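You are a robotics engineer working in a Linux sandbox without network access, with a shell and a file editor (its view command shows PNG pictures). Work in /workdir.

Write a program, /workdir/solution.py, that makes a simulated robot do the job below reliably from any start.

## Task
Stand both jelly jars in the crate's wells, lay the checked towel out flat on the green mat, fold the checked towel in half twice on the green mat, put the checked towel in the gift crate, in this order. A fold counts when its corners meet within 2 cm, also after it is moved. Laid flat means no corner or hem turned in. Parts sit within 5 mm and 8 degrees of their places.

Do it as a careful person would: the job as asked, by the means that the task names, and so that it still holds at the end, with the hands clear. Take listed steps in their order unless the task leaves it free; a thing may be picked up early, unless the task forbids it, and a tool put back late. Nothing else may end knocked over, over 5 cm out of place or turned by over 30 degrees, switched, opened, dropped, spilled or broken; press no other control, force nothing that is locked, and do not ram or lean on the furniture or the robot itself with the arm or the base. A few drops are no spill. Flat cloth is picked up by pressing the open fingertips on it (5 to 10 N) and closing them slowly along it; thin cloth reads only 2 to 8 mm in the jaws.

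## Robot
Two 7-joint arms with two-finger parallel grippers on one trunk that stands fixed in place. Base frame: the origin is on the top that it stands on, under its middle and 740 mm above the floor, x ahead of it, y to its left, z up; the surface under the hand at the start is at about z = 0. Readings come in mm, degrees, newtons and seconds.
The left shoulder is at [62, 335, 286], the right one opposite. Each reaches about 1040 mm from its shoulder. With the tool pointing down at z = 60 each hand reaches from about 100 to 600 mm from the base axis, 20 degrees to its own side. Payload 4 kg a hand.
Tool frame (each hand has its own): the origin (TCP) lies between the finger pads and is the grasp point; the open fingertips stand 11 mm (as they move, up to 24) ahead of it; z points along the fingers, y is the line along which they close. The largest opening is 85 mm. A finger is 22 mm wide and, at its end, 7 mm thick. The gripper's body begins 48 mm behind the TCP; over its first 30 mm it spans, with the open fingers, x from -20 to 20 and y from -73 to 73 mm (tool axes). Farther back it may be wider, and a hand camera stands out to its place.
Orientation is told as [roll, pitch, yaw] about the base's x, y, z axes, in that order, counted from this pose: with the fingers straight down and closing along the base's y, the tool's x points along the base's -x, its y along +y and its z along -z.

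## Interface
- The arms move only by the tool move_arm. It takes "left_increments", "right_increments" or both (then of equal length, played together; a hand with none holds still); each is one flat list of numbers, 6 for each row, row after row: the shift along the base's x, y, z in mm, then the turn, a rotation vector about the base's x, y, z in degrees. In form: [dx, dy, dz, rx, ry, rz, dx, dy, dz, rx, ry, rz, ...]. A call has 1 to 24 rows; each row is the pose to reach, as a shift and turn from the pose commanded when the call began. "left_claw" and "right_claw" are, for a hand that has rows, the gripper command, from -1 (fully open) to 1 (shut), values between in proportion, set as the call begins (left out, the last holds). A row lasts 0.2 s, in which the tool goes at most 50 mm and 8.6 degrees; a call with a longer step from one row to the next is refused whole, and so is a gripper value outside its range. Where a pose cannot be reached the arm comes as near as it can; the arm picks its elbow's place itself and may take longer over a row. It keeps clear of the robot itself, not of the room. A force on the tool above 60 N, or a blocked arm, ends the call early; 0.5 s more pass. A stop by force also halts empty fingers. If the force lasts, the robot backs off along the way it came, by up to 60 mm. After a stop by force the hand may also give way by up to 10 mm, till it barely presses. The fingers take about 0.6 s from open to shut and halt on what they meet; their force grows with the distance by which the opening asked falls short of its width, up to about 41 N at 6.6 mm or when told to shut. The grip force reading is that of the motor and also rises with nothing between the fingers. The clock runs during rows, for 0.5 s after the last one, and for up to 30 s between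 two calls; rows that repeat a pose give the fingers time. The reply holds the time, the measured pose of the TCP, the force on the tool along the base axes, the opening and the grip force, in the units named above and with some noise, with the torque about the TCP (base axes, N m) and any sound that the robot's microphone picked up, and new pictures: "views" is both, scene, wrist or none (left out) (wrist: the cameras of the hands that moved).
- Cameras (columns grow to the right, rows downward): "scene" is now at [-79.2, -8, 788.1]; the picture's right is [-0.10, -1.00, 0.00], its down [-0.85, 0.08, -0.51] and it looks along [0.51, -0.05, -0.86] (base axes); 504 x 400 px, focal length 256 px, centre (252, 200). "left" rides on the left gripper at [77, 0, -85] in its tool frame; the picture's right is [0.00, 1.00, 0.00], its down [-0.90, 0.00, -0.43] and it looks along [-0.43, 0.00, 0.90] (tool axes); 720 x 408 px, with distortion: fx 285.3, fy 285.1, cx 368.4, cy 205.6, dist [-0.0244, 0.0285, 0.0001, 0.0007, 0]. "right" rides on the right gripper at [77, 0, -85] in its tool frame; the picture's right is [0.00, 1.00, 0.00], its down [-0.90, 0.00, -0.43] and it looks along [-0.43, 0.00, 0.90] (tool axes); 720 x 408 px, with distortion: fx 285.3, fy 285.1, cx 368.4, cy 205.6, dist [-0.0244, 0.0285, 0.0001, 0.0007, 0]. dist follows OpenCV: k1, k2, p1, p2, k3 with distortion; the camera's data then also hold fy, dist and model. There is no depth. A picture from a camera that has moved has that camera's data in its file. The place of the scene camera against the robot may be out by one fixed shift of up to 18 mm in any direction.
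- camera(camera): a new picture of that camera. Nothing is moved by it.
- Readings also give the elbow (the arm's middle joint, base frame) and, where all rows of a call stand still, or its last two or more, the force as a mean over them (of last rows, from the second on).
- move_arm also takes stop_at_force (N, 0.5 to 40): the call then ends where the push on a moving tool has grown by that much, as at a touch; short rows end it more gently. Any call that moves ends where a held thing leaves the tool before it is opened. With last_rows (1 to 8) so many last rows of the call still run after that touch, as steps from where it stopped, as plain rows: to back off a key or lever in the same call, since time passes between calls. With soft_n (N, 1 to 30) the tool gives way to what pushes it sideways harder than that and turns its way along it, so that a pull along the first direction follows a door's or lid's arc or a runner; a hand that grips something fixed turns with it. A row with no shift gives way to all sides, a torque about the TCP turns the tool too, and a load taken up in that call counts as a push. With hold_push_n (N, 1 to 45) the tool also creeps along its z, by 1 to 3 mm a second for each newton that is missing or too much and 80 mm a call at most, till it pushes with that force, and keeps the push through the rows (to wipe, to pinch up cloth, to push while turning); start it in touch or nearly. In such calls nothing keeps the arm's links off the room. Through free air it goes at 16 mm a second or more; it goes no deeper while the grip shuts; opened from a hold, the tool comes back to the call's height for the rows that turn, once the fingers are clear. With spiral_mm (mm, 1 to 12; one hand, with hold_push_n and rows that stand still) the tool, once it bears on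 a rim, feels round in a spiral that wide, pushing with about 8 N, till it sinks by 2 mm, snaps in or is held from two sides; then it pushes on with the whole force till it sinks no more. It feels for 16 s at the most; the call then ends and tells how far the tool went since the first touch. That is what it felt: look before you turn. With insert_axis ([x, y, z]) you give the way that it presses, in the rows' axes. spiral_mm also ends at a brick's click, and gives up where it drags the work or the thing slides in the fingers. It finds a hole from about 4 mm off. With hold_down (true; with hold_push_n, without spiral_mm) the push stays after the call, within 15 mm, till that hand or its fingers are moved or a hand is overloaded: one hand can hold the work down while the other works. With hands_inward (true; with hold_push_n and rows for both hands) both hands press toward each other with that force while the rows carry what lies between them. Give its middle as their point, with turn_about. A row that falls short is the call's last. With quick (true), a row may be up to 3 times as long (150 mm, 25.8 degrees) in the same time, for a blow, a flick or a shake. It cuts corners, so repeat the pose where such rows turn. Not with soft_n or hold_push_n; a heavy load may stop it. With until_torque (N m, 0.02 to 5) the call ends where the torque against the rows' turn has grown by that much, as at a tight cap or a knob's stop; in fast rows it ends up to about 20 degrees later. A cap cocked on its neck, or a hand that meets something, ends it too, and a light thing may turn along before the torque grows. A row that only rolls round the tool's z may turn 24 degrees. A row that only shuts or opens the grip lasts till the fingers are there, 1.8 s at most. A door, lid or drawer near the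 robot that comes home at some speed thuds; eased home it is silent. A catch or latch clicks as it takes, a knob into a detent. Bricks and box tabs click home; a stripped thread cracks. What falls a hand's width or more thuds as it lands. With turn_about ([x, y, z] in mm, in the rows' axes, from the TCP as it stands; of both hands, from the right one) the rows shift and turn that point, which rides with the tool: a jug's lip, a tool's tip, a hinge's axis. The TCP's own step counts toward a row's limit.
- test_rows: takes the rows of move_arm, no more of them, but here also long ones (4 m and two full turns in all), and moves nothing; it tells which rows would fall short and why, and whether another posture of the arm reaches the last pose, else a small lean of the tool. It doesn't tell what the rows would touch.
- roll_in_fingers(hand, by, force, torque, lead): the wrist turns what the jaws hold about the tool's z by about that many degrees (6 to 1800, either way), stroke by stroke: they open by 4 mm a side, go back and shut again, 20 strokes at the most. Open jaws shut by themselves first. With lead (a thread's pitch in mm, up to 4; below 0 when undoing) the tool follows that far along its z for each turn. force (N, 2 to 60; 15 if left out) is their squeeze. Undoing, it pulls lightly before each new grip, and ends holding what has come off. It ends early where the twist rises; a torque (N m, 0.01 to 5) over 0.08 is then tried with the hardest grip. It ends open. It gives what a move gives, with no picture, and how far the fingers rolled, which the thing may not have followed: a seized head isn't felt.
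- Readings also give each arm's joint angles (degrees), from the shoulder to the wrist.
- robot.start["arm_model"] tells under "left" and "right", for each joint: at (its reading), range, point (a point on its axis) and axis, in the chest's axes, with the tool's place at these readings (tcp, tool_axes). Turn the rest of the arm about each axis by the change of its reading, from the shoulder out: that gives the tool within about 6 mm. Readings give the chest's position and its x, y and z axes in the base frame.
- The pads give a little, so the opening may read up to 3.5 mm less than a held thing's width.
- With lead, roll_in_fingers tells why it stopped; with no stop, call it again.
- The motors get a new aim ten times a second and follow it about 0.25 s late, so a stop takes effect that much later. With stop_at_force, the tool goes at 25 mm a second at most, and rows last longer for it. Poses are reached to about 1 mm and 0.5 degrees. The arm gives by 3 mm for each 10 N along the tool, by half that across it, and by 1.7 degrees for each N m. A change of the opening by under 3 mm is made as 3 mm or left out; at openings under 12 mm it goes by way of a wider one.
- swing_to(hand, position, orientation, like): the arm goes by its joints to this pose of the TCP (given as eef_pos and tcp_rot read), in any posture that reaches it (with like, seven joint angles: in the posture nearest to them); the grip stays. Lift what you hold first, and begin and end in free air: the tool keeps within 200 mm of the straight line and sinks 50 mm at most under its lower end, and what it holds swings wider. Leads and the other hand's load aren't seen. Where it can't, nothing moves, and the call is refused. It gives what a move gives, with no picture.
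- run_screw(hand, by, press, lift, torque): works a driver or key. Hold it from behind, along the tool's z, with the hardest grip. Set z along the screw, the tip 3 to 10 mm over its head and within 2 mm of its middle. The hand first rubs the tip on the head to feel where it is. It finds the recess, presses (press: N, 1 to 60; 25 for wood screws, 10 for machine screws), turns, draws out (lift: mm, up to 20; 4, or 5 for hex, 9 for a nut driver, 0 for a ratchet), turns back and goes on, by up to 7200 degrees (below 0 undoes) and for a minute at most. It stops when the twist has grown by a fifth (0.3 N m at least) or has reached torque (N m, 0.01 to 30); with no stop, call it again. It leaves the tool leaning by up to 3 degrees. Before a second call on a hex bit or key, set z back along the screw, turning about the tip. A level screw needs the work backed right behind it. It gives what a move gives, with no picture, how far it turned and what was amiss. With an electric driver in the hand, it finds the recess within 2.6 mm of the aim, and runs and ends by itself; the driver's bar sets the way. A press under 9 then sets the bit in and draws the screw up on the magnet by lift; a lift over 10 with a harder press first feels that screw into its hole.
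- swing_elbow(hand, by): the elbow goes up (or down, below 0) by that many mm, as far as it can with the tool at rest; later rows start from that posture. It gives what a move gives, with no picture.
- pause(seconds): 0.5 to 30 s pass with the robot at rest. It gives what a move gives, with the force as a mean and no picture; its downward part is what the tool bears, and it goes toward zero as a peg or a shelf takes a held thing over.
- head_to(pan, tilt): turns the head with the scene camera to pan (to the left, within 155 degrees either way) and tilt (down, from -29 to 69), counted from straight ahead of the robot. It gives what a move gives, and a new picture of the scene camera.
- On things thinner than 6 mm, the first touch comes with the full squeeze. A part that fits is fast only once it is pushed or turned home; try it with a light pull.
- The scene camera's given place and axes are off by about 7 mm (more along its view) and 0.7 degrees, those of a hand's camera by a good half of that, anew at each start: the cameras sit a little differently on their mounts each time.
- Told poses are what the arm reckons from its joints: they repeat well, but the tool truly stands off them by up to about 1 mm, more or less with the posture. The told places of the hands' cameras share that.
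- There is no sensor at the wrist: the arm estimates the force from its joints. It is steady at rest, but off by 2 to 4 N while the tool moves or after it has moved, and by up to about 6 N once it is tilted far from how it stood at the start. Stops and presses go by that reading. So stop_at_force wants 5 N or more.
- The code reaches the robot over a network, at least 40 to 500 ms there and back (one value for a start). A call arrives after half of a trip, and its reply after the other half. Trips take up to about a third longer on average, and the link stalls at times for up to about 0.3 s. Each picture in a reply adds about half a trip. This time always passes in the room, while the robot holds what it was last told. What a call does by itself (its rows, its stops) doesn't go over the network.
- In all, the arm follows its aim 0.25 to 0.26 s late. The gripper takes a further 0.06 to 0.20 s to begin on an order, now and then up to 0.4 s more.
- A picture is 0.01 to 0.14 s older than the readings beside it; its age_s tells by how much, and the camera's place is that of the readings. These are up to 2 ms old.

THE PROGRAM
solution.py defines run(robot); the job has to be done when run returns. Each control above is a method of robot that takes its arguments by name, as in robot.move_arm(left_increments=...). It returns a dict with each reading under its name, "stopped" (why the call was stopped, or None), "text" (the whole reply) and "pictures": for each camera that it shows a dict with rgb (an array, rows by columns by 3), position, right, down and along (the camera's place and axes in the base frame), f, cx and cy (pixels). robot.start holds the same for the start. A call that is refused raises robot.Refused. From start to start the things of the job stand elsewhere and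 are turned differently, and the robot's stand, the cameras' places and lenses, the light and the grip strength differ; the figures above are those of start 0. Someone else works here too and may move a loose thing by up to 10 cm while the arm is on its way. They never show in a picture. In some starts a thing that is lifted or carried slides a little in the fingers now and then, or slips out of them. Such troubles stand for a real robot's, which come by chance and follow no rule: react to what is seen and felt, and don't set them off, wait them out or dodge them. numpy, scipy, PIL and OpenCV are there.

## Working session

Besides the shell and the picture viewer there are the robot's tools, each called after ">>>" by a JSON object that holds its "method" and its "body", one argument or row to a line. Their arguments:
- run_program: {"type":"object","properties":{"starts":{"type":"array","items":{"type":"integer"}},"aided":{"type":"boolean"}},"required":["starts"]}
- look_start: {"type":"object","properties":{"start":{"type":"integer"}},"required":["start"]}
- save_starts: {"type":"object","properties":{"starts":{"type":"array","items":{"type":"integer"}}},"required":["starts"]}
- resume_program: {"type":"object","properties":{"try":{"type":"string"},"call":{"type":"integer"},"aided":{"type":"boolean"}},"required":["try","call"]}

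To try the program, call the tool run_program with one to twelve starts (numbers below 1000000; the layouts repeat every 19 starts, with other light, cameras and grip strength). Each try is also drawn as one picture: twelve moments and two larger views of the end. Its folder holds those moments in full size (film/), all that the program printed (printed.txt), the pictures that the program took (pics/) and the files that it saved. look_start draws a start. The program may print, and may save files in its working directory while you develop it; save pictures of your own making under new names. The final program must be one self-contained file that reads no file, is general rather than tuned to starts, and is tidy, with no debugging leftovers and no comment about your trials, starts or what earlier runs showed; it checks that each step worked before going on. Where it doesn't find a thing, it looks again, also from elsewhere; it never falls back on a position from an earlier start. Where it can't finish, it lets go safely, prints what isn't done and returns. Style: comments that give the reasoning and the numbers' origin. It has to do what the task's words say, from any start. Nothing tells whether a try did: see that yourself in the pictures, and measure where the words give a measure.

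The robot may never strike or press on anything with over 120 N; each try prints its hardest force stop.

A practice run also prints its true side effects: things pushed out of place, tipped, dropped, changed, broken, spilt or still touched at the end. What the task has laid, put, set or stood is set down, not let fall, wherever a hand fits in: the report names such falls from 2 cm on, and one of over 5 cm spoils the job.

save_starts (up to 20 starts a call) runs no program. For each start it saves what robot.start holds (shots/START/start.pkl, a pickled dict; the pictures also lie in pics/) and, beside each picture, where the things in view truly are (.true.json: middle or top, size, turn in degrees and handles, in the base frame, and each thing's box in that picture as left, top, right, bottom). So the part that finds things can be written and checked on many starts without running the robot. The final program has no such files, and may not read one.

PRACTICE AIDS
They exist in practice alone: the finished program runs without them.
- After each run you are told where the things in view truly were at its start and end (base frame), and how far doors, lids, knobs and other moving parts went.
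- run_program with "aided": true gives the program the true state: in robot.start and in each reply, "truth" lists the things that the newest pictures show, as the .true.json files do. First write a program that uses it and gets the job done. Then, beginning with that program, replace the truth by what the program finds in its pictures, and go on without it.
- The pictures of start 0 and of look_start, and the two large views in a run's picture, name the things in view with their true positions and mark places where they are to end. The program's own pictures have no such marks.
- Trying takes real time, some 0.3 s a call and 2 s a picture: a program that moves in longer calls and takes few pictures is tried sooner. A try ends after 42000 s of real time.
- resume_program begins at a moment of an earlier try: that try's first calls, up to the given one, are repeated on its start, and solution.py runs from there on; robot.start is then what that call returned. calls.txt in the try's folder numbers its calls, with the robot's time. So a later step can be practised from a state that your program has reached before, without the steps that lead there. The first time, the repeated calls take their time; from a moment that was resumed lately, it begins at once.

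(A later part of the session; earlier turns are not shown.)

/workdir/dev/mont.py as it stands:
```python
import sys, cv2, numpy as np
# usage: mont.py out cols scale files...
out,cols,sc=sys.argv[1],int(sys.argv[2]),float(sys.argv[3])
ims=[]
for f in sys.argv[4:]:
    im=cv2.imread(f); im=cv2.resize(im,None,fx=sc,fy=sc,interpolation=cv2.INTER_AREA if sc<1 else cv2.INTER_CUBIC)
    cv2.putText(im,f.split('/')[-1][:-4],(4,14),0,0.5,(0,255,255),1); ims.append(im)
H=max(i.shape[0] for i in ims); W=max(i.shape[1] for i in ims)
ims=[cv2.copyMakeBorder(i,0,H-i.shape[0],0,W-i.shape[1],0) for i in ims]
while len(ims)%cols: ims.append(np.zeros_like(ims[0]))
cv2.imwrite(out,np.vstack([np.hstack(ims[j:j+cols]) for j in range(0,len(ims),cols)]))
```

```bash
cd /workdir; cat src/60_cloth.py; cat dev/build.sh dev/show.sh; ls dev; ls runs/045_start7
```

```text
# ---------------------------------------------------------------- handling the towel

class Grip:
    """A pinch: the fingers come down `opening` apart round `centre`, in line with
    `inward`. The outer finger does the travelling, so that the rest of the towel
    stays as it lies, and the pinch ends where the inner finger came down."""

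    def __init__(self, centre, inward, opening, slide=None):
        self.centre, self.inward, self.opening = centre, unit(inward), opening
        self.slide = opening / 2 if slide is None else slide
        self.point = centre + self.inward * self.slide

    def yaws(self, hand, turn=0):
        """The yaws that close along this grip and leave the wrist room to turn."""
        yaws = wrapped(bearing(self.inward) + np.array([-90, 90]), 130 * SIDE[hand])
        return [yaw for yaw in yaws
                if all(-12 <= angle * SIDE[hand] <= 285 for angle in (yaw, yaw + turn))]


def corner_grip(corner, along, across, kind):
    a, c, angle, opening, slide = kind
    along, across = unit(along), unit(across)
    x, y = heading(angle)
    return Grip(corner + a * along + c * across, x * along + y * across, opening, slide)


def tip_grip(tip, other):
    if tip.quality < 0.3:
        return Grip(tip.point + 34 * tip.inward, tip.inward, 48, 0)
    along, across = sorted(tip.hems, key=lambda hem: -hem @ (other.point - tip.point))
    return corner_grip(tip.point + max(tip.gap - 5, 0) * tip.inward, along, across, V["grip"])


def touching(pose, by=0.0):
    """The pose with the fingers' lower edge `by` mm over the mat."""
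    return shifted(pose, z=MAT.height + by + 11 * np.sin(np.radians(np.hypot(*pose[4:]))))


def near_hem(mat):
    """Where the near hem is to lie along the mat: far enough out for the right hand
    to work beside its own arm's foot, near enough for the far hem to be on the mat."""
    return max(-125.0, 122 - mat[0])


class Lay:
    """The plan for lifting the towel by two tips and laying it out.

    It is laid further out than its place on the mat, where both hands can get
    at any part of it, and from where it can be slid home."""

    def __init__(self, bench, towel, tips):
        self.mat = bench.mat
        left, right = tips["left"], tips["right"]
        self.grips = {"left": tip_grip(left, right), "right": tip_grip(right, left)}
        chord = self.grips["right"].point - self.grips["left"].point
        self.span = np.linalg.norm(chord)
        self.turn = wrapped(self.mat[2] - 90 - bearing(chord))
        self.inset = np.mean([abs((self.grips[h].point - tips[h].point) @ left_of(unit(chord)))
                              for h in HANDS])
        length = dist(left.point, right.point)
        corners = [p.quality > 0.3 and p.hem_towards(q) is not None for p, q in ((left, right), (right, left))]
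        self.drop = TOWEL_SHORT if length > TOWEL_SHORT + 35 else TOWEL_LONG
        side = TOWEL_LONG + TOWEL_SHORT - self.drop
        whole = all(corners) and length > TOWEL_SHORT - 35
        self.widest = min(self.span + side - length + 20 if whole else TOWEL_LONG, TOWEL_LONG)
        self.leftmost = 200 if corners[0] else 165
        # Laid with the body trailing on the side where it lay, the held hem ends
        # the same way up as it was pinched, and unfolds when the fingers open.
        middle = (left.point + right.point) / 2
        ahead = (towel.plan.xy[towel.mask].mean(0) - middle) @ left_of(chord) > 0
        hemmed = any(corners) or towel.hem_between(left.point, right.point) > 0.4 * length
        self.way = -1 if ahead and hemmed else 1
        self.finishing = whole and self.drop == TOWEL_SHORT and self.way > 0

    def options(self):
        """Pairs of pinch poses, the least awkward first."""
        options = []
        for yaws in itertools.product(*(self.grips[hand].yaws(hand, self.turn) for hand in HANDS)):
            poses = {hand: level_pose(hand, self.grips[hand].centre, 0, yaw)
                     for hand, yaw in zip(HANDS, yaws)}
            self.yaws = {hand: yaw + self.turn for hand, yaw in zip(HANDS, yaws)}
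            ends = self.ends(self.span + 20)
            every = [*poses.values(), *ends.values()]
            if any(pose is None for pose in every):
                continue
            if min(map(gap_between, (poses, self.pinched(poses), self.held(0, 0, self.span)))) > 10:
                cost = sum(np.hypot(*pose[4:]) + 0.1 * abs(abs(pose[3]) - 120) for pose in every)
                options.append((cost + 0.5 * abs(self.turn), poses))
        return options

    def pinched(self, poses):
        return {hand: shifted(pose, self.grips[hand].point - pose[:2]) for hand, pose in poses.items()}

    def held(self, x, z, span, middle=None):
        """The hands' poses with the towel held across the mat, x from its middle."""
        if middle is None:
            middle = FOLD_MIDDLE if self.drop == TOWEL_SHORT else max(self.leftmost - span / 2, FOLD_MIDDLE)
        return {hand: hand_pose(placed(self.mat, (x, middle + SIDE[hand] * span / 2)), z, self.yaws[hand])
                for hand in HANDS}

    def near(self):
        """Where along the mat the near edge is to come to lie."""
        return (300 if self.drop == TOWEL_SHORT else 255) - self.mat[0]

    def stations(self):
        """Where along the mat the hands set out and where they end. They go further
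        than the towel is long, so that its lower end is dragged straight."""
        if self.way < 0:
            return min(self.near() + self.drop + 100, 690 - self.mat[0]), self.near() + self.inset
        return 175 - self.mat[0], self.near() + self.drop - self.inset

    def hanging(self):
        return self.drop - self.inset + 35

    def lifting(self, poses):
        """Up, then over to the start, turning as one rigid pair."""
        goal = self.held(self.stations()[0], self.hanging(), self.span, FOLD_MIDDLE)
        start, end = (np.mean([pair[hand][:2] for hand in HANDS], 0) for pair in (poses, goal))
        paths = {}
        for hand, pose in poses.items():
            paths[hand] = [shifted(pose, z=60)]
            for part in (0.25, 0.5, 0.75, 1):
                pivot = np.r_[start + part * (end - start), part * self.turn]
                paths[hand].append(hand_pose(
                    placed(pivot, pose[:2] - start), 60 + np.sin(part * np.pi / 2) * (goal[hand][2] - 60),
                    pose[3] + part * self.turn, pose[4:] * (1 - part)))
        return paths

    def ends(self, span):
        return {hand: level_pose(hand, pose[:2], 0, pose[3])
                for hand, pose in self.held(self.stations()[1], 0, span).items()}

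    def laying(self, span):
        """A shallow first leg sweeps the bottom hem back as it lands, then 45 degrees
        down lay the cloth without slack."""
        start, end = self.stations()
        paths = {}
        for hand, last in self.ends(span).items():
            if last is None:
                last = leaned_into_reach(hand, self.held(end, 0, span)[hand])
            legs = ((start, self.hanging()), (start + 0.3 * (end - start), self.hanging() - 75),
                    (end - self.way * 25, 32))
            paths[hand] = [self.held(x, z, span)[hand] for x, z in legs]
            paths[hand][-1][4:] = last[4:]
            paths[hand] += [shifted(touching(last, 20), self.way * 6 * heading(self.mat[2])),
                            touching(last, 5)]
        return paths


class Cloth:
    """Spreads, folds and stows the towel."""

    def __init__(self, bench):
        self.bench, self.arms = bench, bench.arms
        self.tried = []

    def holds(self, hands):
        return all(self.arms.width(hand) > 1 for hand in hands)

    def pinch(self, grips, poses):
        """Press the open fingertips on the cloth, close them, and lift a little."""
        arms = self.arms
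        arms.move(arms.over({hand: shifted(pose, z=70) for hand, pose in poses.items()}),
                  {hand: grip.opening for hand, grip in grips.items()})
        missing = list(grips)
        for deeper in (0, 7):
            arms.move({hand: [shifted(touching(poses[hand], 5), deeper * grips[hand].inward)]
                       for hand in missing}, {hand: grips[hand].opening for hand in missing}, step=35)
            arms.move({hand: [arms.pose(hand)] * 4 + [shifted(arms.pose(hand), grips[hand].slide * grips[hand].inward)]
                       for hand in missing}, step=10, hold_push_n=PRESS)
            arms.move(dict.fromkeys(missing, []), dict.fromkeys(missing, 0), rest=3, hold_push_n=PRESS)
            for _ in missing:
                # The call ends early if the cloth slips from one of the hands.
                if arms.try_move({hand: [shifted(arms.pose(hand), z=28)] for hand in missing}, step=15):
                    break
            missing = [hand for hand in grips if not self.holds([hand])]
            if not missing:
                return
        raise Setback("the fingers shut on nothing")

    def smooth_out(self, grips, turn):
        """Undo a pinch the way it was made: press down and open along the cloth."""
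        arms = self.arms
        arms.move(dict.fromkeys(grips, []), rest=3, hold_push_n=PRESS - 2)
        arms.move({hand: [shifted(arms.pose(hand), placed(np.array([0, 0, turn]), -grip.slide * grip.inward))]
                   for hand, grip in grips.items()},
                  {hand: grip.opening + 6 for hand, grip in grips.items()}, step=10, rest=2,
                  hold_push_n=PRESS - 2)
        arms.move({hand: [shifted(arms.pose(hand), z=60)] for hand in grips}, step=30, views=DEV_VIEWS)

    def choose_lay(self, towel):
        """The most promising lay that the arms can follow, and the poses for its pinches."""
        options = []
        pairs = [(score, a, b) for score, a, b in ranked_pairs(towel) if not any(
            dist(np.sort([a.point, b.point], 0), failed).max() < 25 for failed in self.tried)]
        for score, a, b in pairs[:16]:
            for pair in ((a, b), (b, a)):
                lay = Lay(self.bench, towel, dict(zip(HANDS, pair)))
                options += [(0.6 * cost - score - 300 * lay.finishing, lay, poses, pair) for cost, poses in lay.options()
                            if all(map(self.bench.clear_of_crate, poses.values()))]
        for cost, lay, poses, (a, b) in sorted(options, key=lambda option: option[0])[:30]:
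            lay.yaws = {hand: pose[3] + lay.turn for hand, pose in poses.items()}
            ok = self.arms.can_follow(joined(self.arms.over(poses), lay.lifting(lay.pinched(poses)), lay.laying(lay.span + 20)))
            note("option", round(-cost), a.point.round(), round(a.quality, 1), b.point.round(), round(b.quality, 1), "turn", round(lay.turn), "way", str(lay.way) + "F" * int(lay.finishing),
                 "drop", lay.drop, "yaws", [round(p[3]) for p in poses.values()], ok)
            if ok:
                self.tried.append(np.sort([a.point, b.point], 0))
                return lay, poses
        return None, None

    def lay_out(self, towel):
        """Lift the towel by the best two tips, pull it taut and lay it out. Returns
        points round the place where it should now lie."""
        arms = self.arms
        lay, poses = self.choose_lay(towel)
        if lay is None:
            return self.drag_to_mat(towel)
        self.pinch(lay.grips, poses)
        now = {hand: arms.pose(hand) for hand in HANDS}
        lay.span = dist(now["left"][:2], now["right"][:2])
        arms.move(lay.lifting(now))
        apart = unit(arms.pose("left")[:2] - arms.pose("right")[:2]) * max(lay.widest - lay.span, 4) / 2
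        arms.move({hand: [shifted(arms.pose(hand), SIDE[hand] * apart)] for hand in HANDS},
                  step=5, stop_at_force=TAUT, views=DEV_SCENE)
        if not self.holds(HANDS):
            raise Setback("the towel slipped from the fingers")
        span = max(dist(arms.pose("left")[:2], arms.pose("right")[:2]) - 5, lay.span)
        note("span", lay.span, span, lay.widest)
        if span > TOWEL_SHORT + 20:
            lay.drop = min(lay.drop, TOWEL_SHORT)
        arms.move(lay.laying(span), step=35)
        self.smooth_out(lay.grips, lay.turn)
        self.tried.clear()
        sides = (-250, 260) if span > 300 else (-100 - span / 2, 260)
        return placed(lay.mat, [(lay.near() + x, y) for x in (-35, lay.drop + 20) for y in sides])

    def drag_to_mat(self, towel):
        """Where two hands cannot get at the towel, one draws it out over the mat."""
        arms, bench = self.arms, self.bench
        middle = towel.line.mean(0)
        for tip in sorted(towel.tips(), key=lambda tip: -dist(tip.point, middle) - 300 * tip.quality):
            grip = Grip(tip.point + 34 * tip.inward, tip.inward, 48, 0)
            if any(dist(tip.point, failed).max() < 25 for failed in self.tried):
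                continue
            for hand in HANDS[::-1]:
                for yaw in grip.yaws(hand):
                    pose = level_pose(hand, grip.centre, 0, yaw)
                    if pose is None or not bench.clear_of_crate(pose):
                        continue
                    if arms.can_follow(joined(arms.over({hand: pose}), self.trailing(hand, pose))):
                        self.tried.append(np.array([tip.point] * 2))
                        self.pinch({hand: grip}, {hand: pose})
                        return self.trail(hand)
        self.tried.clear()
        raise Setback("no part of the towel is in reach")

    def trailing(self, hand, pose):
        """The way of one hand that lays the towel down in a line along the middle of the mat."""
        y = self.bench.mat[1] + 60
        return {hand: [shifted(pose, z=max(pose[2], 300)), hand_pose((260, y), 420, pose[3]),
                       hand_pose((640, y), 30, pose[3])]}

    def trail(self, hand):
        arms = self.arms
        other, = set(HANDS) - {hand}
        arms.move(arms.over({other: self.bench.parked(other)}))
        arms.move(self.trailing(hand, arms.pose(hand)), step=35)
        arms.move({hand: []}, {hand: 45}, rest=2)
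        return [(x, self.bench.mat[1] + y) for x in (200, 680) for y in (-120, 240)]

    def can_slide(self, towel):
        """Whether the towel is all but flat, with a good long hem facing the robot and room to go."""
        right, _, _, left = local_to(self.bench.mat, towel.quad())
        good = [tip for tip in towel.tips() if tip.quality > 0.7]
        return (towel.area > 0.86 * TOWEL_LONG * TOWEL_SHORT and abs(dist(left, right) - TOWEL_LONG) < 20
                and abs(bearing(left - right) - 90) < 15 and abs(left[1] + right[1]) / 2 < 70
                and near_hem(self.bench.mat) + 60 < min(left[0], right[0]) and max(left[0], right[0]) < 130
                and all(any(dist(tip.point, corner) < 15 for tip in good) for corner in towel.quad()[[0, 3]]))

    def slide_home(self, towel):
        """A pinch leaves the hem that it held tucked under. Fingertips pressed on the opposite hem
        slide the towel to its place, which rolls the tuck out, and they leave no mark themselves."""
        arms, mat = self.arms, self.bench.mat
        right, _, _, left = towel.quad()
        start = np.r_[(left + right) / 2, bearing(left - right) - 90]
        goal = np.r_[placed(mat, (near_hem(mat), FOLD_MIDDLE)), mat[2]]
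        spots = {hand: (30, SIDE[hand] * (dist(left, right) / 2 - 38)) for hand in HANDS}
        ends = level_pair({hand: placed(goal, spots[hand]) for hand in HANDS}, 0,
                          {hand: 40 * SIDE[hand] for hand in HANDS})
        poses = {hand: hand_pose(placed(start, spots[hand]), 0, end[3], end[4:]) for hand, end in ends.items()}
        arms.move(arms.over({hand: shifted(pose, z=70) for hand, pose in poses.items()}), dict.fromkeys(HANDS, 20))
        arms.move({hand: [touching(pose, 5)] for hand, pose in poses.items()}, step=35)
        arms.move({hand: [arms.pose(hand)] * 4 + [shifted(end, z=arms.pose(hand)[2])] for hand, end in ends.items()},
                  step=10, hold_push_n=PRESS, views=DEV_VIEWS)
        arms.move({hand: [shifted(arms.pose(hand), z=60)] for hand in HANDS}, step=30)
        return placed(goal, [(x, y) for x in (-30, TOWEL_SHORT + 25) for y in (-250, 250)])

    def misfit(self, towel, size):
        """How far the outline is from a rectangle of this size that lies along the
        mat's sides: the worst error of a side, and the most that a corner lacks."""
        corners = towel.quad()
        sides = dist(corners, np.roll(corners, -1, 0))
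        lacking = [dist(towel.line, corner).min() for corner in corners]
        note("quad", corners.round().tolist(), "sides", sides, "lacking", np.array(lacking),
             "area", round(towel.area / size[0] / size[1], 3))
        return np.abs(sides - np.tile(size, 2)).max(), max(lacking)

    def lies_flat(self, towel):
        sides, corner = self.misfit(towel, (TOWEL_SHORT, TOWEL_LONG))
        on_mat = (np.abs(local_to(self.bench.mat, towel.quad())) < MAT.size / 2 - 3).all()
        return sides < 12 and corner < 10 and on_mat and towel.area > 0.955 * TOWEL_LONG * TOWEL_SHORT

    def spread(self, expected):
        for _ in range(V["lays"]):
            towel = self.bench.look_at_towel(expected)
            note("towel", towel)
            if self.lies_flat(towel):
                return towel
            try:
                expected = self.slide_home(towel) if self.can_slide(towel) else self.lay_out(towel)
            except Setback as setback:
                print("Trying the towel again:", setback)
                expected = self.let_go() or towel.line
        raise Setback("the towel does not lie flat")

    def let_go(self):
        """Lay down whatever cloth is held, away from the table's edges, open, and rise."""
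        arms, expected = self.arms, None
        poses = {hand: arms.pose(hand) for hand in HANDS if 1 < arms.width(hand) < 15}
        try:
            if len(poses) == 1 and min(pose[2] for pose in poses.values()) > 60:
                expected = self.trail(*poses)
            elif poses and min(pose[2] for pose in poses.values()) > 60:
                arms.move(joined(carried(poses, np.array([520, self.bench.mat[1] + FOLD_MIDDLE]), 0, 30)), step=35)
        except (Setback, arms.robot.Refused) as setback:
            print("Letting go here:", setback)
        if poses:
            arms.try_move(dict.fromkeys(poses, []), dict.fromkeys(poses, 45), rest=2)
        arms.try_move({hand: [shifted(arms.pose(hand), z=max(arms.pose(hand)[2], TRAVEL))] for hand in HANDS})
        self.bench.park()
        return expected

#!/bin/bash
# build.sh [setup file]: with a setup file, a development build
cd /workdir
if [ -n "$1" ]; then cat src/*.py dev/draw.py dev/hook.py $1 > solution.py; else cat src/*.py > solution.py; fi
python3 -m py_compile solution.py && wc -l solution.py
#!/bin/bash
cd /workdir; date; r=${1:-$(ls runs | tail -1)}; echo $r
sed -E 's/ q\[[^]]*\]//g; s/\{[^}]*\}//; s/ +/ /g; s/\[ /[/g; s/, /,/g' runs/$r/log.txt | grep -v -E "^ File|^ [~^ ]+$|test every|park.swing" | awk '!(/^ open/ && $0==last){print} /^ open/{last=$0}' | cut -c1-220
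b1.py
b2.py
build.sh
cl.py
draw.py
e1.py
e2.py
e3.py
e4.py
folds.py
hook.py
kin.py
lays.py
lg.py
m4.py
mock.py
mock2.py
mont.py
old_towel.py
ov.py
ov2.py
s5.py
s6.py
s7.py
s8.py
s9.py
s_tmp.py
seq.py
show.sh
src_031
src_037
src_old
tcal.py
tcal2.py
tedge.py
tlid.py
tm.py
trank.py
tseat.py
tseg.py
tstripe.py
ttow.py
vl.py
x10.py
x11.py
x12.py
x13.py
x8.py
x9.py
xlib.py
y1.py
y1b.py
y2.py
y3.py
ylib.py
z1.py
z2.py
zoom.py
calls.txt
film
film.png
log.txt
p005_press_left.json
p005_press_left.png
p006_press_left.json
p006_press_left.png
p007_pinch_left.json
p007_pinch_left.png
p008_take_bottom_hem_left.json
p008_take_bottom_hem_left.png
p009_take_bottom_hem_right.json
p009_take_bottom_hem_right.png
p011_press_right.json
p011_press_right.png
p012_press_right.json
p012_press_right.png
p013_pinch_right.json
p013_pinch_right.png
p014_take_bottom_hem_right.json
p014_take_bottom_hem_right.png
p015_take_bottom_hem_left.json
p015_take_bottom_hem_left.png
p016_take_bottom_hem_left.json
p016_take_bottom_hem_left.png
p018_fold_across_left.json
p018_fold_across_left.png
p020_press_left.json
p020_press_left.png
p021_pinch_left.json
p021_pinch_left.png
p022_fold_across_left.json
p022_fold_across_left.png
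p022_fold_across_right.json
p022_fold_across_right.png
p023_fold_across_left.json
p023_fold_across_left.png
p023_fold_across_right.json
p023_fold_across_right.png
p024_fold_across_left.json
p024_fold_across_left.png
p024_fold_across_right.json
p024_fold_across_right.png
p026_release_left.json
p026_release_left.png
p026_release_right.json
p026_release_right.png
p029_look_left.json
p029_look_left.png
p029_look_right.json
p029_look_right.png
p035_press_right.json
p035_press_right.png
p039_straddle_right.json
p039_straddle_right.png
p040_straddle_right.json
p040_straddle_right.png
p041_stow_right.json
p041_stow_right.png
p042_stow_right.json
p042_stow_right.png
p043_stow_right.json
p043_stow_right.png
p045_release_right.json
p045_release_right.png
p046_look_right.json
p046_look_right.png
pics
printed.txt
solution.py
t01_000.png
t02_030.png
```

```bash
cd /workdir; dev/show.sh 045_start7; cat dev/hook.py; cd runs/045_start7; python3 ../../dev/mont.py ../../view/m.png 3 0.8 p023_fold_across_left.png p023_fold_across_right.png p024_fold_across_left.png p024_fold_across_right.png p026_release_left.png p026_release_right.png p029_look_right.png p035_press_right.png p046_look_right.png
```

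```text
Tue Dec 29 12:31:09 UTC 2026
045_start7
TOWEL 0 area 0.49 open 0.5 top 19.0 own [[447,-39,3],[451,-41,9],[451,-472,5],[444,-471,3]] d03 432 d12 431 d01 7 d23 7 dmax 433
3 fold_across.take_bottom_hem t 221.4 l:[388.3 -258.9 59.9 -0.5 -20. 0.2] F[-0.8,-0.5,-0.6] w51.1 r:[470.7 -259.2 59.9 -180.4 0.3 -0.1] F[-0.1,0.0,2.1] w51.1
4 take_bottom_hem.pinch t 222.5 l:[389. -257.8 11.4 -0.5 -20. 0.2] F[-1.3,0.8,2.2] w51.1
5 pinch.press t 224.3 l:[392.3 -258.6 4.2 -0.5 -20. 0.2] F[-1.7,-0.2,5.6] w51.6
6 pinch.press t 226.2 l:[392.2 -258.7 4. -0.5 -19.9 0.1] F[-2.2,0.8,7.2] w51.6
7 take_bottom_hem.pinch t 232.7 l:[393.5 -258.4 7.7 -0.5 -19.9 0.2] F[-1.0,0.7,7.8] w6.5
8 fold_across.take_bottom_hem t 234.5 l:[360.3 -258.2 14. -0.5 -19.9 0.1] F[-0.8,-0.8,0.7] w1.9
 open 0.5 top 39.0 own [[443,-42,7],[453,-74,8],[457,-440,5],[443,-468,3]] d03 426 d12 366 d01 34 d23 31 dmax 426
9 fold_across.take_bottom_hem t 235.5 r:[451.1 -259.6 30.4 -180.5 0.1 -0.1] F[0.7,0.2,3.3] w51.1
10 take_bottom_hem.pinch t 236.3 r:[452.1 -259.6 7. -180.5 -0. -0.1] F[-1.4,0.4,1.8] w51.1
11 pinch.press t 238.1 r:[452.6 -259. 1.5 -180.4 -0.3 0. ] F[0.2,-0.7,5.8] w51.6
12 pinch.press t 239.9 r:[452.6 -258.9 1.5 -180.4 -0.2 0. ] F[0.2,-0.4,6.6] w51.6
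13 take_bottom_hem.pinch t 246.3 r:[453.1 -257.9 4.9 -180.5 -0.3 -0.1] F[0.3,2.1,8.0] w6.7
14 fold_across.take_bottom_hem t 247.9 r:[452. -258.5 10.8 -180.4 14.1 -0.2] F[-1.9,0.2,-0.6] w2.4
 open 0.47 top 47.0 own [[466,-63,8],[470,-94,8],[471,-422,4],[461,-450,3]] d03 387 d12 328 d01 31 d23 30 dmax 387
15 fold_across.take_bottom_hem t 249.3 l:[390.1 -258.1 15.8 -0.6 -20.3 0.2] F[-1.4,0.4,0.7] w1.9
 open 0.46 top 36.0 own [[466,-63,8],[470,-94,8],[472,-428,3],[461,-450,3]] d03 387 d12 334 d01 31 d23 25 dmax 387
16 fold_across.take_bottom_hem t 250.9 l:[390. -258.1 15.8 -0.6 -20.3 0.2] F[-1.3,0.3,0.6] w30.0
 open 0.46 top 38.0 own [[466,-63,8],[470,-94,8],[472,-428,3],[460,-450,3]] d03 387 d12 334 d01 31 d23 25 dmax 387
17 fold_across.take_bottom_hem t 251.7 l:[372.4 -258.2 54.9 -0.6 -19.8 0.1] F[-0.8,0.0,0.3] w51.1
18 fold_across t 252.7 l:[339.4 -258.4 45.8 -0.6 -12. 0.3] F[0.5,0.1,0.5] w51.1
 open 0.46 top 39.0 own [[466,-63,8],[470,-94,8],[472,-428,3],[460,-450,3]] d03 387 d12 334 d01 31 d23 25 dmax 387
19 fold_across.pinch t 253.9 l:[338.6 -257.6 9.6 -0.7 -11.9 0. ] F[-0.5,0.5,0.8] w51.1
20 pinch.press t 255.6 l:[340.5 -258.7 2.2 -0.7 -11.8 -0.1] F[-2.0,2.7,8.0] w51.6
21 fold_across.pinch t 258.7 l:[341.3 -258.1 6.2 -0.5 -12.1 -0.1] F[-0.9,2.9,8.1] w6.0
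 open 0.42 top 43.0 own [[450,-64,6],[458,-94,9],[461,-431,4],[446,-451,3]] d03 387 d12 337 d01 31 d23 25 dmax 387
22 fold_across t 259.9 l:[340.6 -257.7 24. -0.5 -12. -0.1] F[-0.3,0.0,-1.5] w6.0 r:[451.9 -259.2 27.8 -180.5 14. -0.2] F[-1.5,2.1,-1.5] w2.4
 open 0.43 top 57.0 own [[450,-65,6],[458,-95,8],[461,-431,4],[446,-451,3]] d03 386 d12 336 d01 31 d23 25 dmax 386
23 fold_across t 262.8 l:[316.3 -316.3 201.9 0.3 -13.1 3.5] F[-0.4,0.0,0.3] w3.1 r:[430.3 -316.3 222.6 -180. 13.9 -0.1] F[-0.1,2.1,1.3] w2.4
 open 0.07 top 246.0 own [[454,-295,31],[452,-295,41],[443,-327,31],[442,-314,23]] d03 24 d12 35 d01 10 d23 15 dmax 35
24 fold_across t 267.0 l:[316.8 -101.2 18.1 0.2 -12.1 0.2] F[-0.1,-0.9,3.1] w3.6 r:[431.9 -79.2 17.5 -180. 14. 0.1] F[-0.8,0.3,4.0] w2.4
 open 0.25 top 50.0 own [[449,-256,3],[446,-224,3],[437,-277,5],[437,-277,3]] d03 24 d12 54 d01 32 d23 2 dmax 54
25 fold_across.release t 268.1 l:[317.1 -91.8 16.2 -0.2 -12.2 -0.1] F[-0.4,-0.5,1.0] w36.5 r:[430.2 -70.9 15.6 -180. 14. 0.1] F[-1.2,0.0,1.5] w36.5
26 fold_across.release t 269.8 l:[316.5 -92.6 140.9 -0.2 -12.2 0. ] F[-0.6,0.5,-0.1] w36.5 r:[430.2 -70.7 141.1 -180. 13.9 0. ] F[-1.3,0.7,-0.1] w36.5
 open 0.26 top 41.0 own [[449,-256,3],[446,-224,3],[438,-277,5],[437,-276,3]] d03 23 d12 54 d01 32 d23 2 dmax 54
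27 fold_across t 271.2 l:[316.4 28. 178.8 -0.2 -12.2 0. ] F[-0.4,-0.5,1.0] w36.5 r:[429.8 -191.1 180. -179.9 14.1 0.1] F[-0.5,2.7,1.5] w36.5
29 look_at_towel.look t 276.1 l:[420.8 149.8 260.6 90.1 0.1 0.2] F[-0.7,-0.4,0.4] w85.2 r:[287.5 -169.4 217.2 -179.9 -11.7 0.3] F[2.0,0.7,2.0] w85.2
TOWEL 30 area 0.25 open 0.26 top 41.0 own [[449,-256,3],[446,-224,3],[438,-277,5],[437,-276,3]] d03 23 d12 54 d01 32 d23 2 dmax 54
NOTE quad [[291.0,-283.0],[452.0,-279.0],[434.0,-55.0],[293.0,-73.0]] sides [161.1 224.9 142.4 209.8] lacking [2.7 16.7 4.9 0.6] area 0.992
31 stow t 286.4 l:[429.4 520. 300.4 90. -0.2 -0.1] F[0.0,-1.1,0.4] w85.2
33 stow.straddle t 291.4 r:[364.1 -80.1 68.9 7.8 -0.4 5.4] F[-0.2,1.7,2.5] w56.4
34 stow.straddle t 292.5 r:[365.2 -80.3 9.5 7.3 -0.6 5.4] F[-0.4,1.3,1.6] w56.4
35 straddle.press t 294.3 r:[365.6 -80.1 1.1 7.3 -0.6 5. ] F[-1.0,-0.2,8.1] w56.9
 open 0.26 top 36.0 own [[449,-256,3],[446,-224,3],[438,-277,5],[437,-277,3]] d03 24 d12 54 d01 32 d23 2 dmax 54
36 stow.straddle t 295.3 r:[365.8 -79.9 3.4 7.5 -1. 5.8] F[-2.8,8.5,12.2] w46.1
37 stow.straddle t 296.3 r:[367.5 -93.4 5.2 7.3 -1.1 7.6] F[-2.6,9.2,9.6] w32.4
38 stow.straddle t 297.8 r:[368.1 -103.2 5.6 7.3 -1.2 8.3] F[-0.1,5.2,10.0] w14.9
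39 stow.straddle t 299.1 r:[368.6 -107. 6.1 7.2 -1. 7.3] F[-1.0,5.3,9.5] w8.4
 open 0.24 top 41.0 own [[449,-256,3],[446,-224,3],[438,-277,5],[437,-277,3]] d03 24 d12 54 d01 32 d23 2 dmax 54
40 stow.straddle t 300.7 r:[367.4 -110.5 24.1 7.2 -0.9 7.6] F[0.4,1.0,0.5] w3.6
 open 0.24 top 60.0 own [[449,-256,3],[446,-224,3],[438,-277,5],[437,-277,3]] d03 24 d12 54 d01 32 d23 2 dmax 54
41 stow t 303.5 r:[384.7 -225.8 246.4 7.1 -0.8 7.5] F[-0.8,1.4,-0.7] w3.6
 open 0.05 top 282.0 own [[442,-222,62],[430,-220,65],[447,-232,67],[438,-229,60]] d03 8 d12 21 d01 13 d23 12 dmax 21
42 stow t 308.3 r:[140.5 136.6 198.9 -89.7 -0.2 -0.2] F[-0.4,0.8,2.3] w3.6
 open 0.06 top 235.0 own [[141,75,14],[144,90,17],[123,76,19],[126,80,13]] d03 16 d12 25 d01 16 d23 8 dmax 25
43 stow t 311.7 r:[348.4 135.3 22.5 -90.1 0.4 0.2] F[-1.6,0.5,0.8] w3.6
 open 0.23 top 59.0 own [[180,74,6],[193,82,6],[174,64,9],[171,66,6]] d03 12 d12 26 d01 15 d23 5 dmax 27
44 stow.release t 312.8 r:[356.5 135.1 21.5 -90.1 0.4 0.2] F[-2.5,0.6,1.0] w35.5
45 stow.release t 314.5 r:[356.2 135.9 141.1 -90.1 0.4 0.2] F[-0.3,-0.1,0.8] w35.5
 open 0.27 top 30.0 own [[183,73,6],[196,82,6],[177,64,9],[174,66,6]] d03 11 d12 26 d01 16 d23 5 dmax 27
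46 stow.look t 316.9 r:[303. 29.3 214.9 -90. -0.3 -15. ] F[-0.7,2.3,-0.2] w84.7


# ================================================================ development only
import builtins, json, time, traceback
np.set_printoptions(precision=1, suppress=True, linewidth=250)
_LOG = open("log.txt", "w")
_S = {"n": 0, "truth": {}, "sum": [], "t": 0, "k": 0}
def _log(*a): builtins.print(*a, file=_LOG, flush=True)
def print(*a):
    _log("PRINT", *a); _S["sum"].append(" ".join(map(str, a))[:110])
def _truth_line():
    t = _S["truth"].get("checked towel")
    if not t: return ""
    c = np.array(t["own_corners"], float); d = dist(c[:, None], c)
    return f"open {t['lies_open']} top {t['top_z']} own {c.astype(int).tolist()} d03 {d[0,3]:.0f} d12 {d[1,2]:.0f} d01 {d[0,1]:.0f} d23 {d[2,3]:.0f} dmax {d.max():.0f}"
def note(*a):
    if a[0] == "towel":
        t = a[1]; tr = _S["truth"].get("checked towel", {}); _S["k"] += 1
        im = draw(t, tr.get("own_corners", []))
        cv2.putText(im, f"{_S['n']} a{t.area/436/297:.2f} {tr.get('lies_open','')}", (100, 130), 0, .6, (0, 255, 255), 2)
        cv2.imwrite(f"t{_S['k']:02d}_{_S['n']:03d}.png", im)
        _log("TOWEL", _S["n"], f"area {t.area/436/297:.2f}", _truth_line())
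        c = np.array(tr.get("own_corners", np.zeros((4, 3))), float); d = dist(c[:, None], c)
        _S["sum"].append(f"{t.area/436/297:.2f}" + (f"[{d[0,3]:.0f},{d[1,2]:.0f},{d[0,1]:.0f},{d[2,3]:.0f}]" if d[0, 3] + d[1, 2] < 150 and tr and _S["k"] > 1 else ""))
    else: _log("NOTE", *a)
class _Proxy:
    def __init__(s, robot):
        s.r, s.start, s.Refused = robot, robot.start, robot.Refused; s.arms = Arms(s); s.keep(robot.start)
    def keep(s, st):
        for t in st.get("truth") or []: _S["truth"][t["name"]] = t
    def __getattr__(s, name):
        def call(**k):
            import sys
            f = sys._getframe(1); names = []
            while f and len(names) < 4:
                names.append(f.f_code.co_name); f = f.f_back
            tag = ".".join([n for n in names if n not in ("move", "can_follow", "call", "run", "_run", "follow")][:2][::-1])
            st = getattr(s.r, name)(**k); _S["n"] += 1
            if name == "test_rows":
                _log(_S["n"], "test", st["text"][:260]); return st
            s.keep(st)
            if "time" in st: s.arms.reading = st; _S["t"] = st["time"]
            opts = {a: (round(float(b), 2) if isinstance(b, float) else b) for a, b in k.items() if "increments" not in a and a != "views"}
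            _log(_S["n"], tag, "t", _S["t"], opts or "", "STOP " + st["stopped"][:60] if st.get("stopped") else "",
                 *[f"{h[0]}:{s.arms.pose(h)} F{st[h+'_contact_force']} w{st[h+'_grip_width']} q{np.array(st[h+'_joint angles'])[[0,1,2,4,6]].astype(int)}" for h in HANDS if h + "_increments" in k])
            for c, p in (st.get("pictures") or {}).items():
                cv2.imwrite(f"p{_S['n']:03d}_{tag.split('.')[-1]}_{c}.png", np.asarray(p["rgb"])[..., ::-1])
                json.dump({"cam": {a: np.array(b).tolist() for a, b in p.items() if a != "rgb"}, "truth": st.get("truth")},
                          open(f"p{_S['n']:03d}_{tag.split('.')[-1]}_{c}.json", "w"))
            if st.get("pictures") and st.get("truth") and any(w in tag for w in ("turn_over", "smooth_out", "slide", "stow", "fold", "carry", "probe", "hang", "shake", "straddle", "release", "page", "scoop")): _log("      ", _truth_line())
            return st
        return call
STARTS={(569,264):0,(537,324):1,(558,366):2,(414,348):3,(558,291):4,(276,435):5,(602,305):6,(473,343):7,(602,107):8,(477,364):9,(503,331):10,(503,233):11,(502,411):12,(398,402):13,(352,363):14,(379,381):15,(236,285):16,(469,362):16,(262,369):17,(502,362):18}
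def which(robot):
    for t in robot.start.get('truth') or []:
        if 'jar' in t['name'] and tuple(int(v) for v in t['centre'][:2]) in STARTS: return STARTS[tuple(int(v) for v in t['centre'][:2])]
_run = run
def run(robot):
    t0 = time.time()
    try:
        setup(which(robot))
        _run(_Proxy(robot))
    except Exception:
        _log(traceback.format_exc()); _S["sum"].append(traceback.format_exc()[-400:])
    builtins.print(" | ".join(_S["sum"]), f"| sim {_S['t']:.0f}s wall {time.time()-t0:.0f}s")
def resumed(mat, crate, left, right):
    def survey(self):
        self.boxes.update({MAT: np.array(mat), CRATE: np.array(crate)})
        self.mounts.update(left=np.array(left), right=np.array(right))
    Bench.survey = survey
    Jars.stand_both = lambda self: None
```

View /workdir/view/m.png

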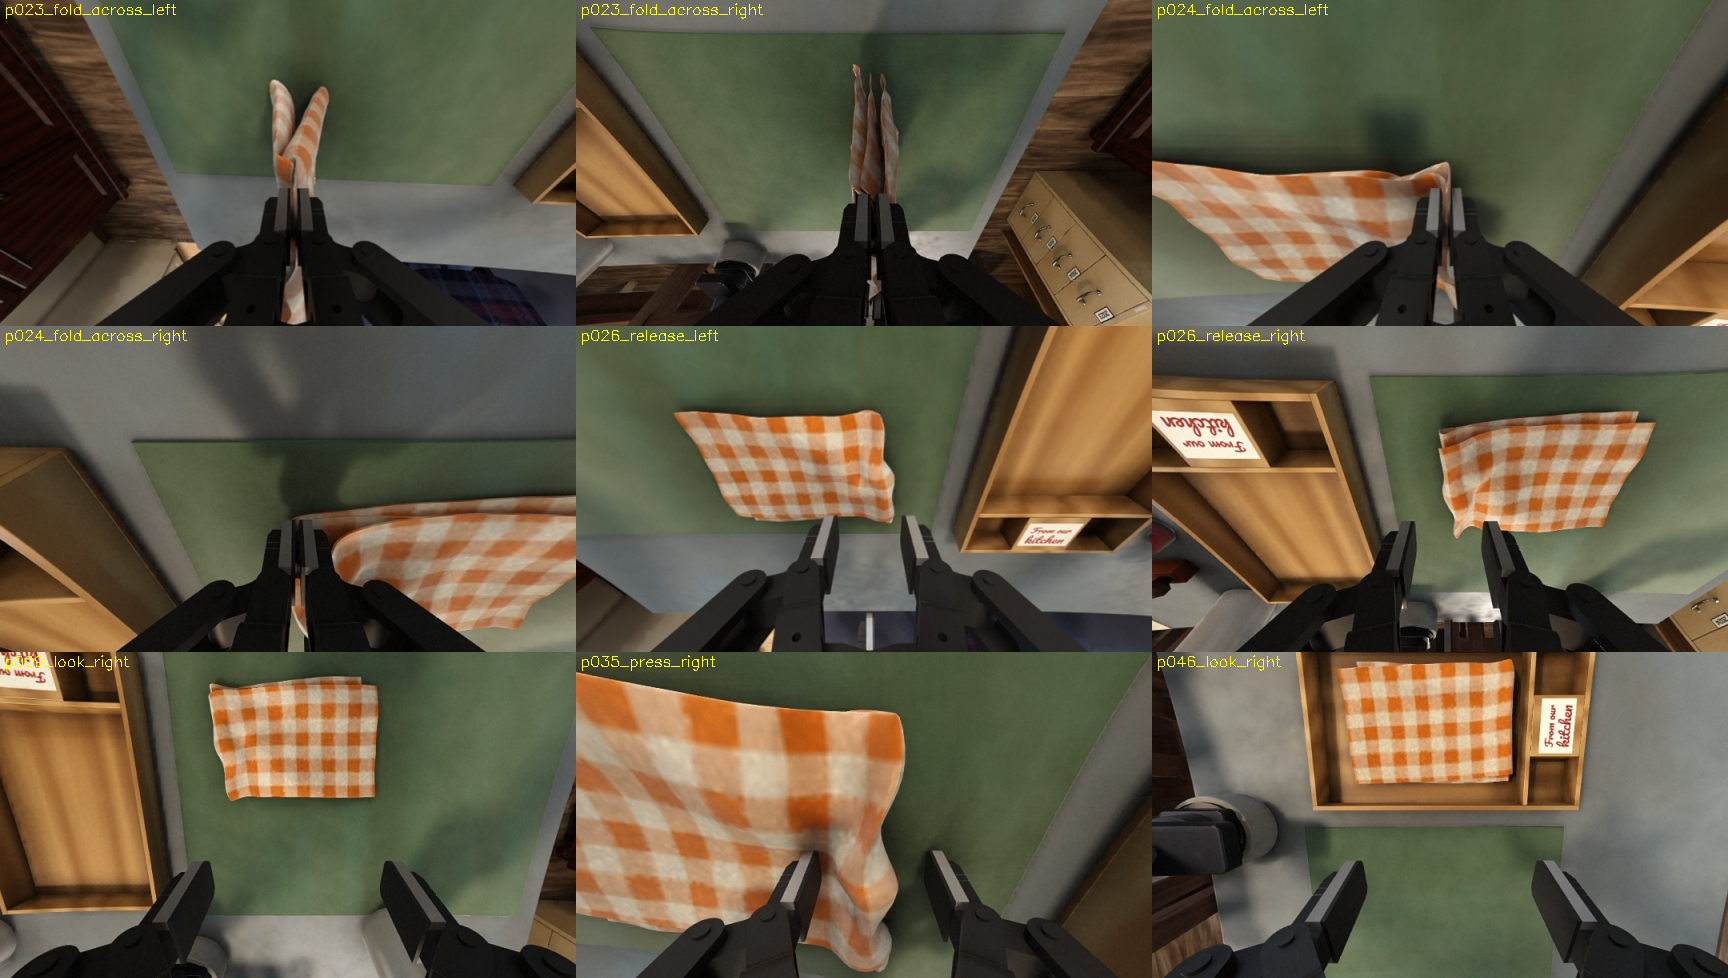

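View /workdir/runs/045_start7/film.png

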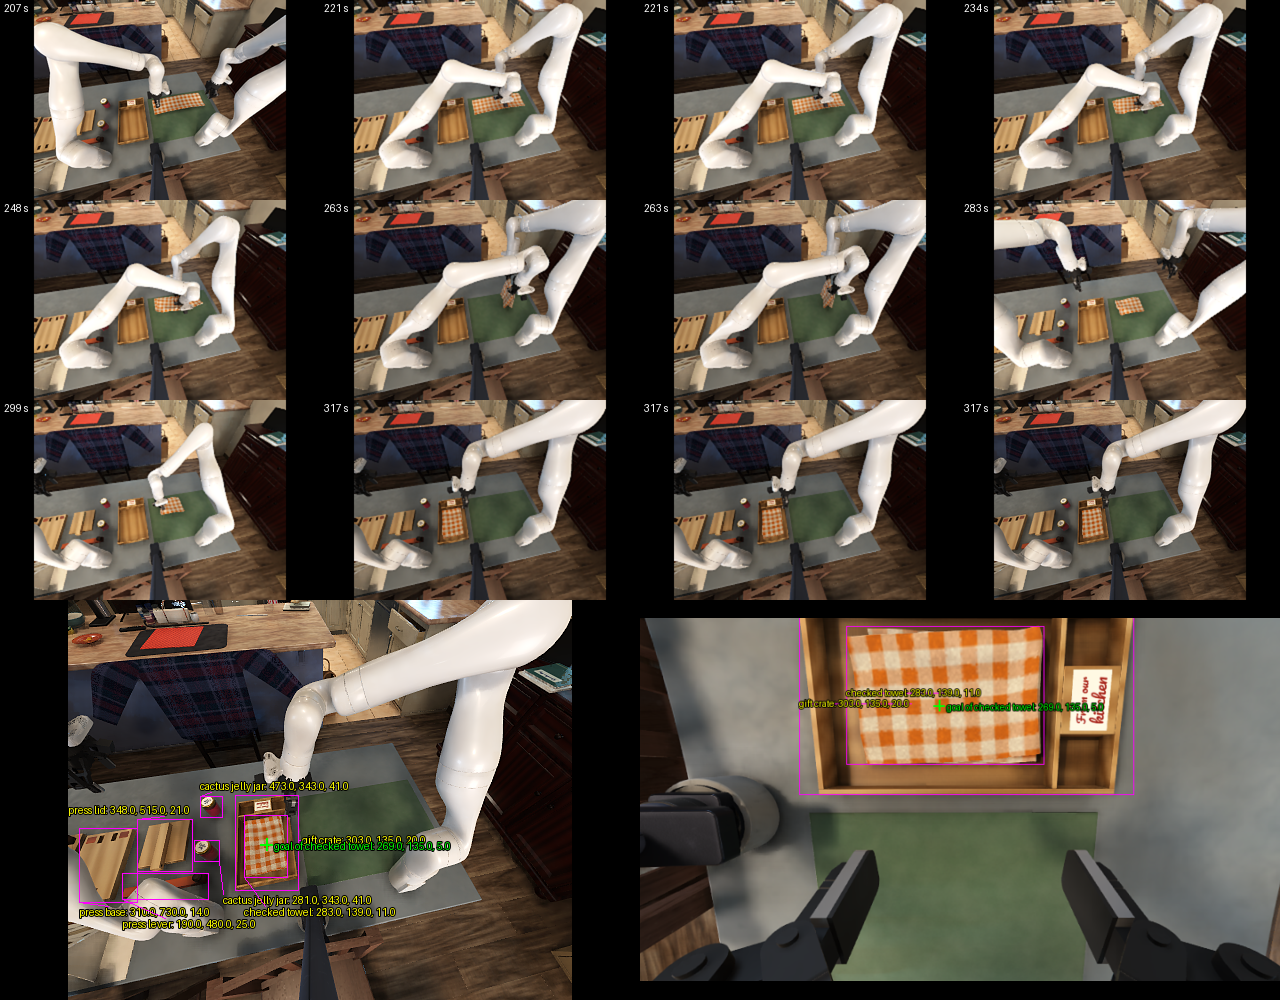

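```bash
cd /workdir; dev/show.sh 044_start7 | sed -n '3,48p' | grep -E "open|fold_across t|NOTE"; cd runs; python3 ../dev/mont.py ../view/m.png 2 1.2 044_start7/p024_fold_across_left.png 044_start7/p024_fold_across_right.png 044_start7/p026_release_right.png 044_start7/p029_look_right.png 045_start7/p022_fold_across_left.png 045_start7/p022_fold_across_right.png
```

```text
TOWEL 0 area 0.49 open 0.5 top 19.0 own [[447,-39,3],[451,-41,9],[451,-472,5],[444,-471,3]] d03 432 d12 431 d01 7 d23 7 dmax 433
 open 0.49 top 37.0 own [[443,-42,8],[454,-75,8],[456,-441,4],[443,-468,3]] d03 426 d12 366 d01 35 d23 30 dmax 426
 open 0.47 top 47.0 own [[466,-65,9],[471,-99,8],[471,-423,4],[461,-450,3]] d03 385 d12 324 d01 34 d23 29 dmax 385
 open 0.46 top 48.0 own [[466,-64,8],[472,-98,8],[470,-431,5],[461,-450,3]] d03 386 d12 333 d01 35 d23 21 dmax 386
 open 0.46 top 44.0 own [[466,-64,8],[472,-98,8],[470,-431,5],[461,-450,3]] d03 386 d12 333 d01 35 d23 21 dmax 386
17 fold_across t 251.1 l:[339.3 -257.7 45. -0.6 -12. 0.2] F[-1.0,-1.2,0.9] w51.1
 open 0.43 top 46.0 own [[458,-66,8],[465,-98,8],[461,-433,5],[450,-451,3]] d03 385 d12 335 d01 33 d23 21 dmax 385
22 fold_across t 260.7 l:[339.8 -258.6 23. -0.8 -12.1 0.1] F[-0.2,0.0,-0.8] w3.1 r:[451.6 -259.4 27.7 -180.5 14.3 -0. ] F[-0.9,1.0,-0.3] w2.4
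 open 0.43 top 60.0 own [[450,-71,7],[458,-103,8],[461,-433,5],[451,-451,3]] d03 380 d12 330 d01 33 d23 21 dmax 380
23 fold_across t 263.6 l:[317.7 -310.7 217.2 0.1 -13.2 3.5] F[0.1,1.5,-0.9] w3.1 r:[429.1 -309.6 216.9 -180. 14.3 -0.1] F[-0.6,2.2,0.8] w2.4
 open 0.07 top 245.0 own [[426,-331,22],[423,-288,31],[434,-342,41],[418,-338,20]] d03 11 d12 56 d01 44 d23 27 dmax 56
24 fold_across t 267.5 l:[317.9 -79.7 16.8 0. -12.3 -0.1] F[-0.5,-0.6,1.8] w3.1 r:[429.2 -79.4 15.7 -179.9 14.4 0.4] F[-0.5,-0.4,1.1] w2.4
 open 0.24 top 43.0 own [[426,-271,3],[419,-252,3],[426,-260,9],[411,-277,5]] d03 16 d12 12 d01 20 d23 23 dmax 26
 open 0.27 top 25.0 own [[428,-268,3],[421,-250,3],[429,-255,9],[413,-274,5]] d03 16 d12 11 d01 19 d23 25 dmax 25
27 fold_across t 271.8 l:[318.2 48.2 180. -0.2 -12.1 -0.3] F[-0.6,-0.1,0.4] w36.5 r:[429. -192.2 179.8 -179.9 14.3 0.1] F[-1.5,1.3,0.7] w36.5
TOWEL 30 area 0.26 open 0.27 top 25.0 own [[428,-268,3],[421,-250,3],[429,-255,9],[413,-274,5]] d03 16 d12 11 d01 19 d23 25 dmax 25
NOTE quad [[280.0,-259.0],[431.0,-276.0],[440.0,-37.0],[292.0,-44.0]] sides [151.9 238.9 148. 215.7] lacking [2.8 12.1 10. 4.6] area 1.022
 open 0.28 top 25.0 own [[428,-268,3],[421,-250,3],[429,-255,9],[413,-274,5]] d03 16 d12 11 d01 19 d23 25 dmax 25
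```

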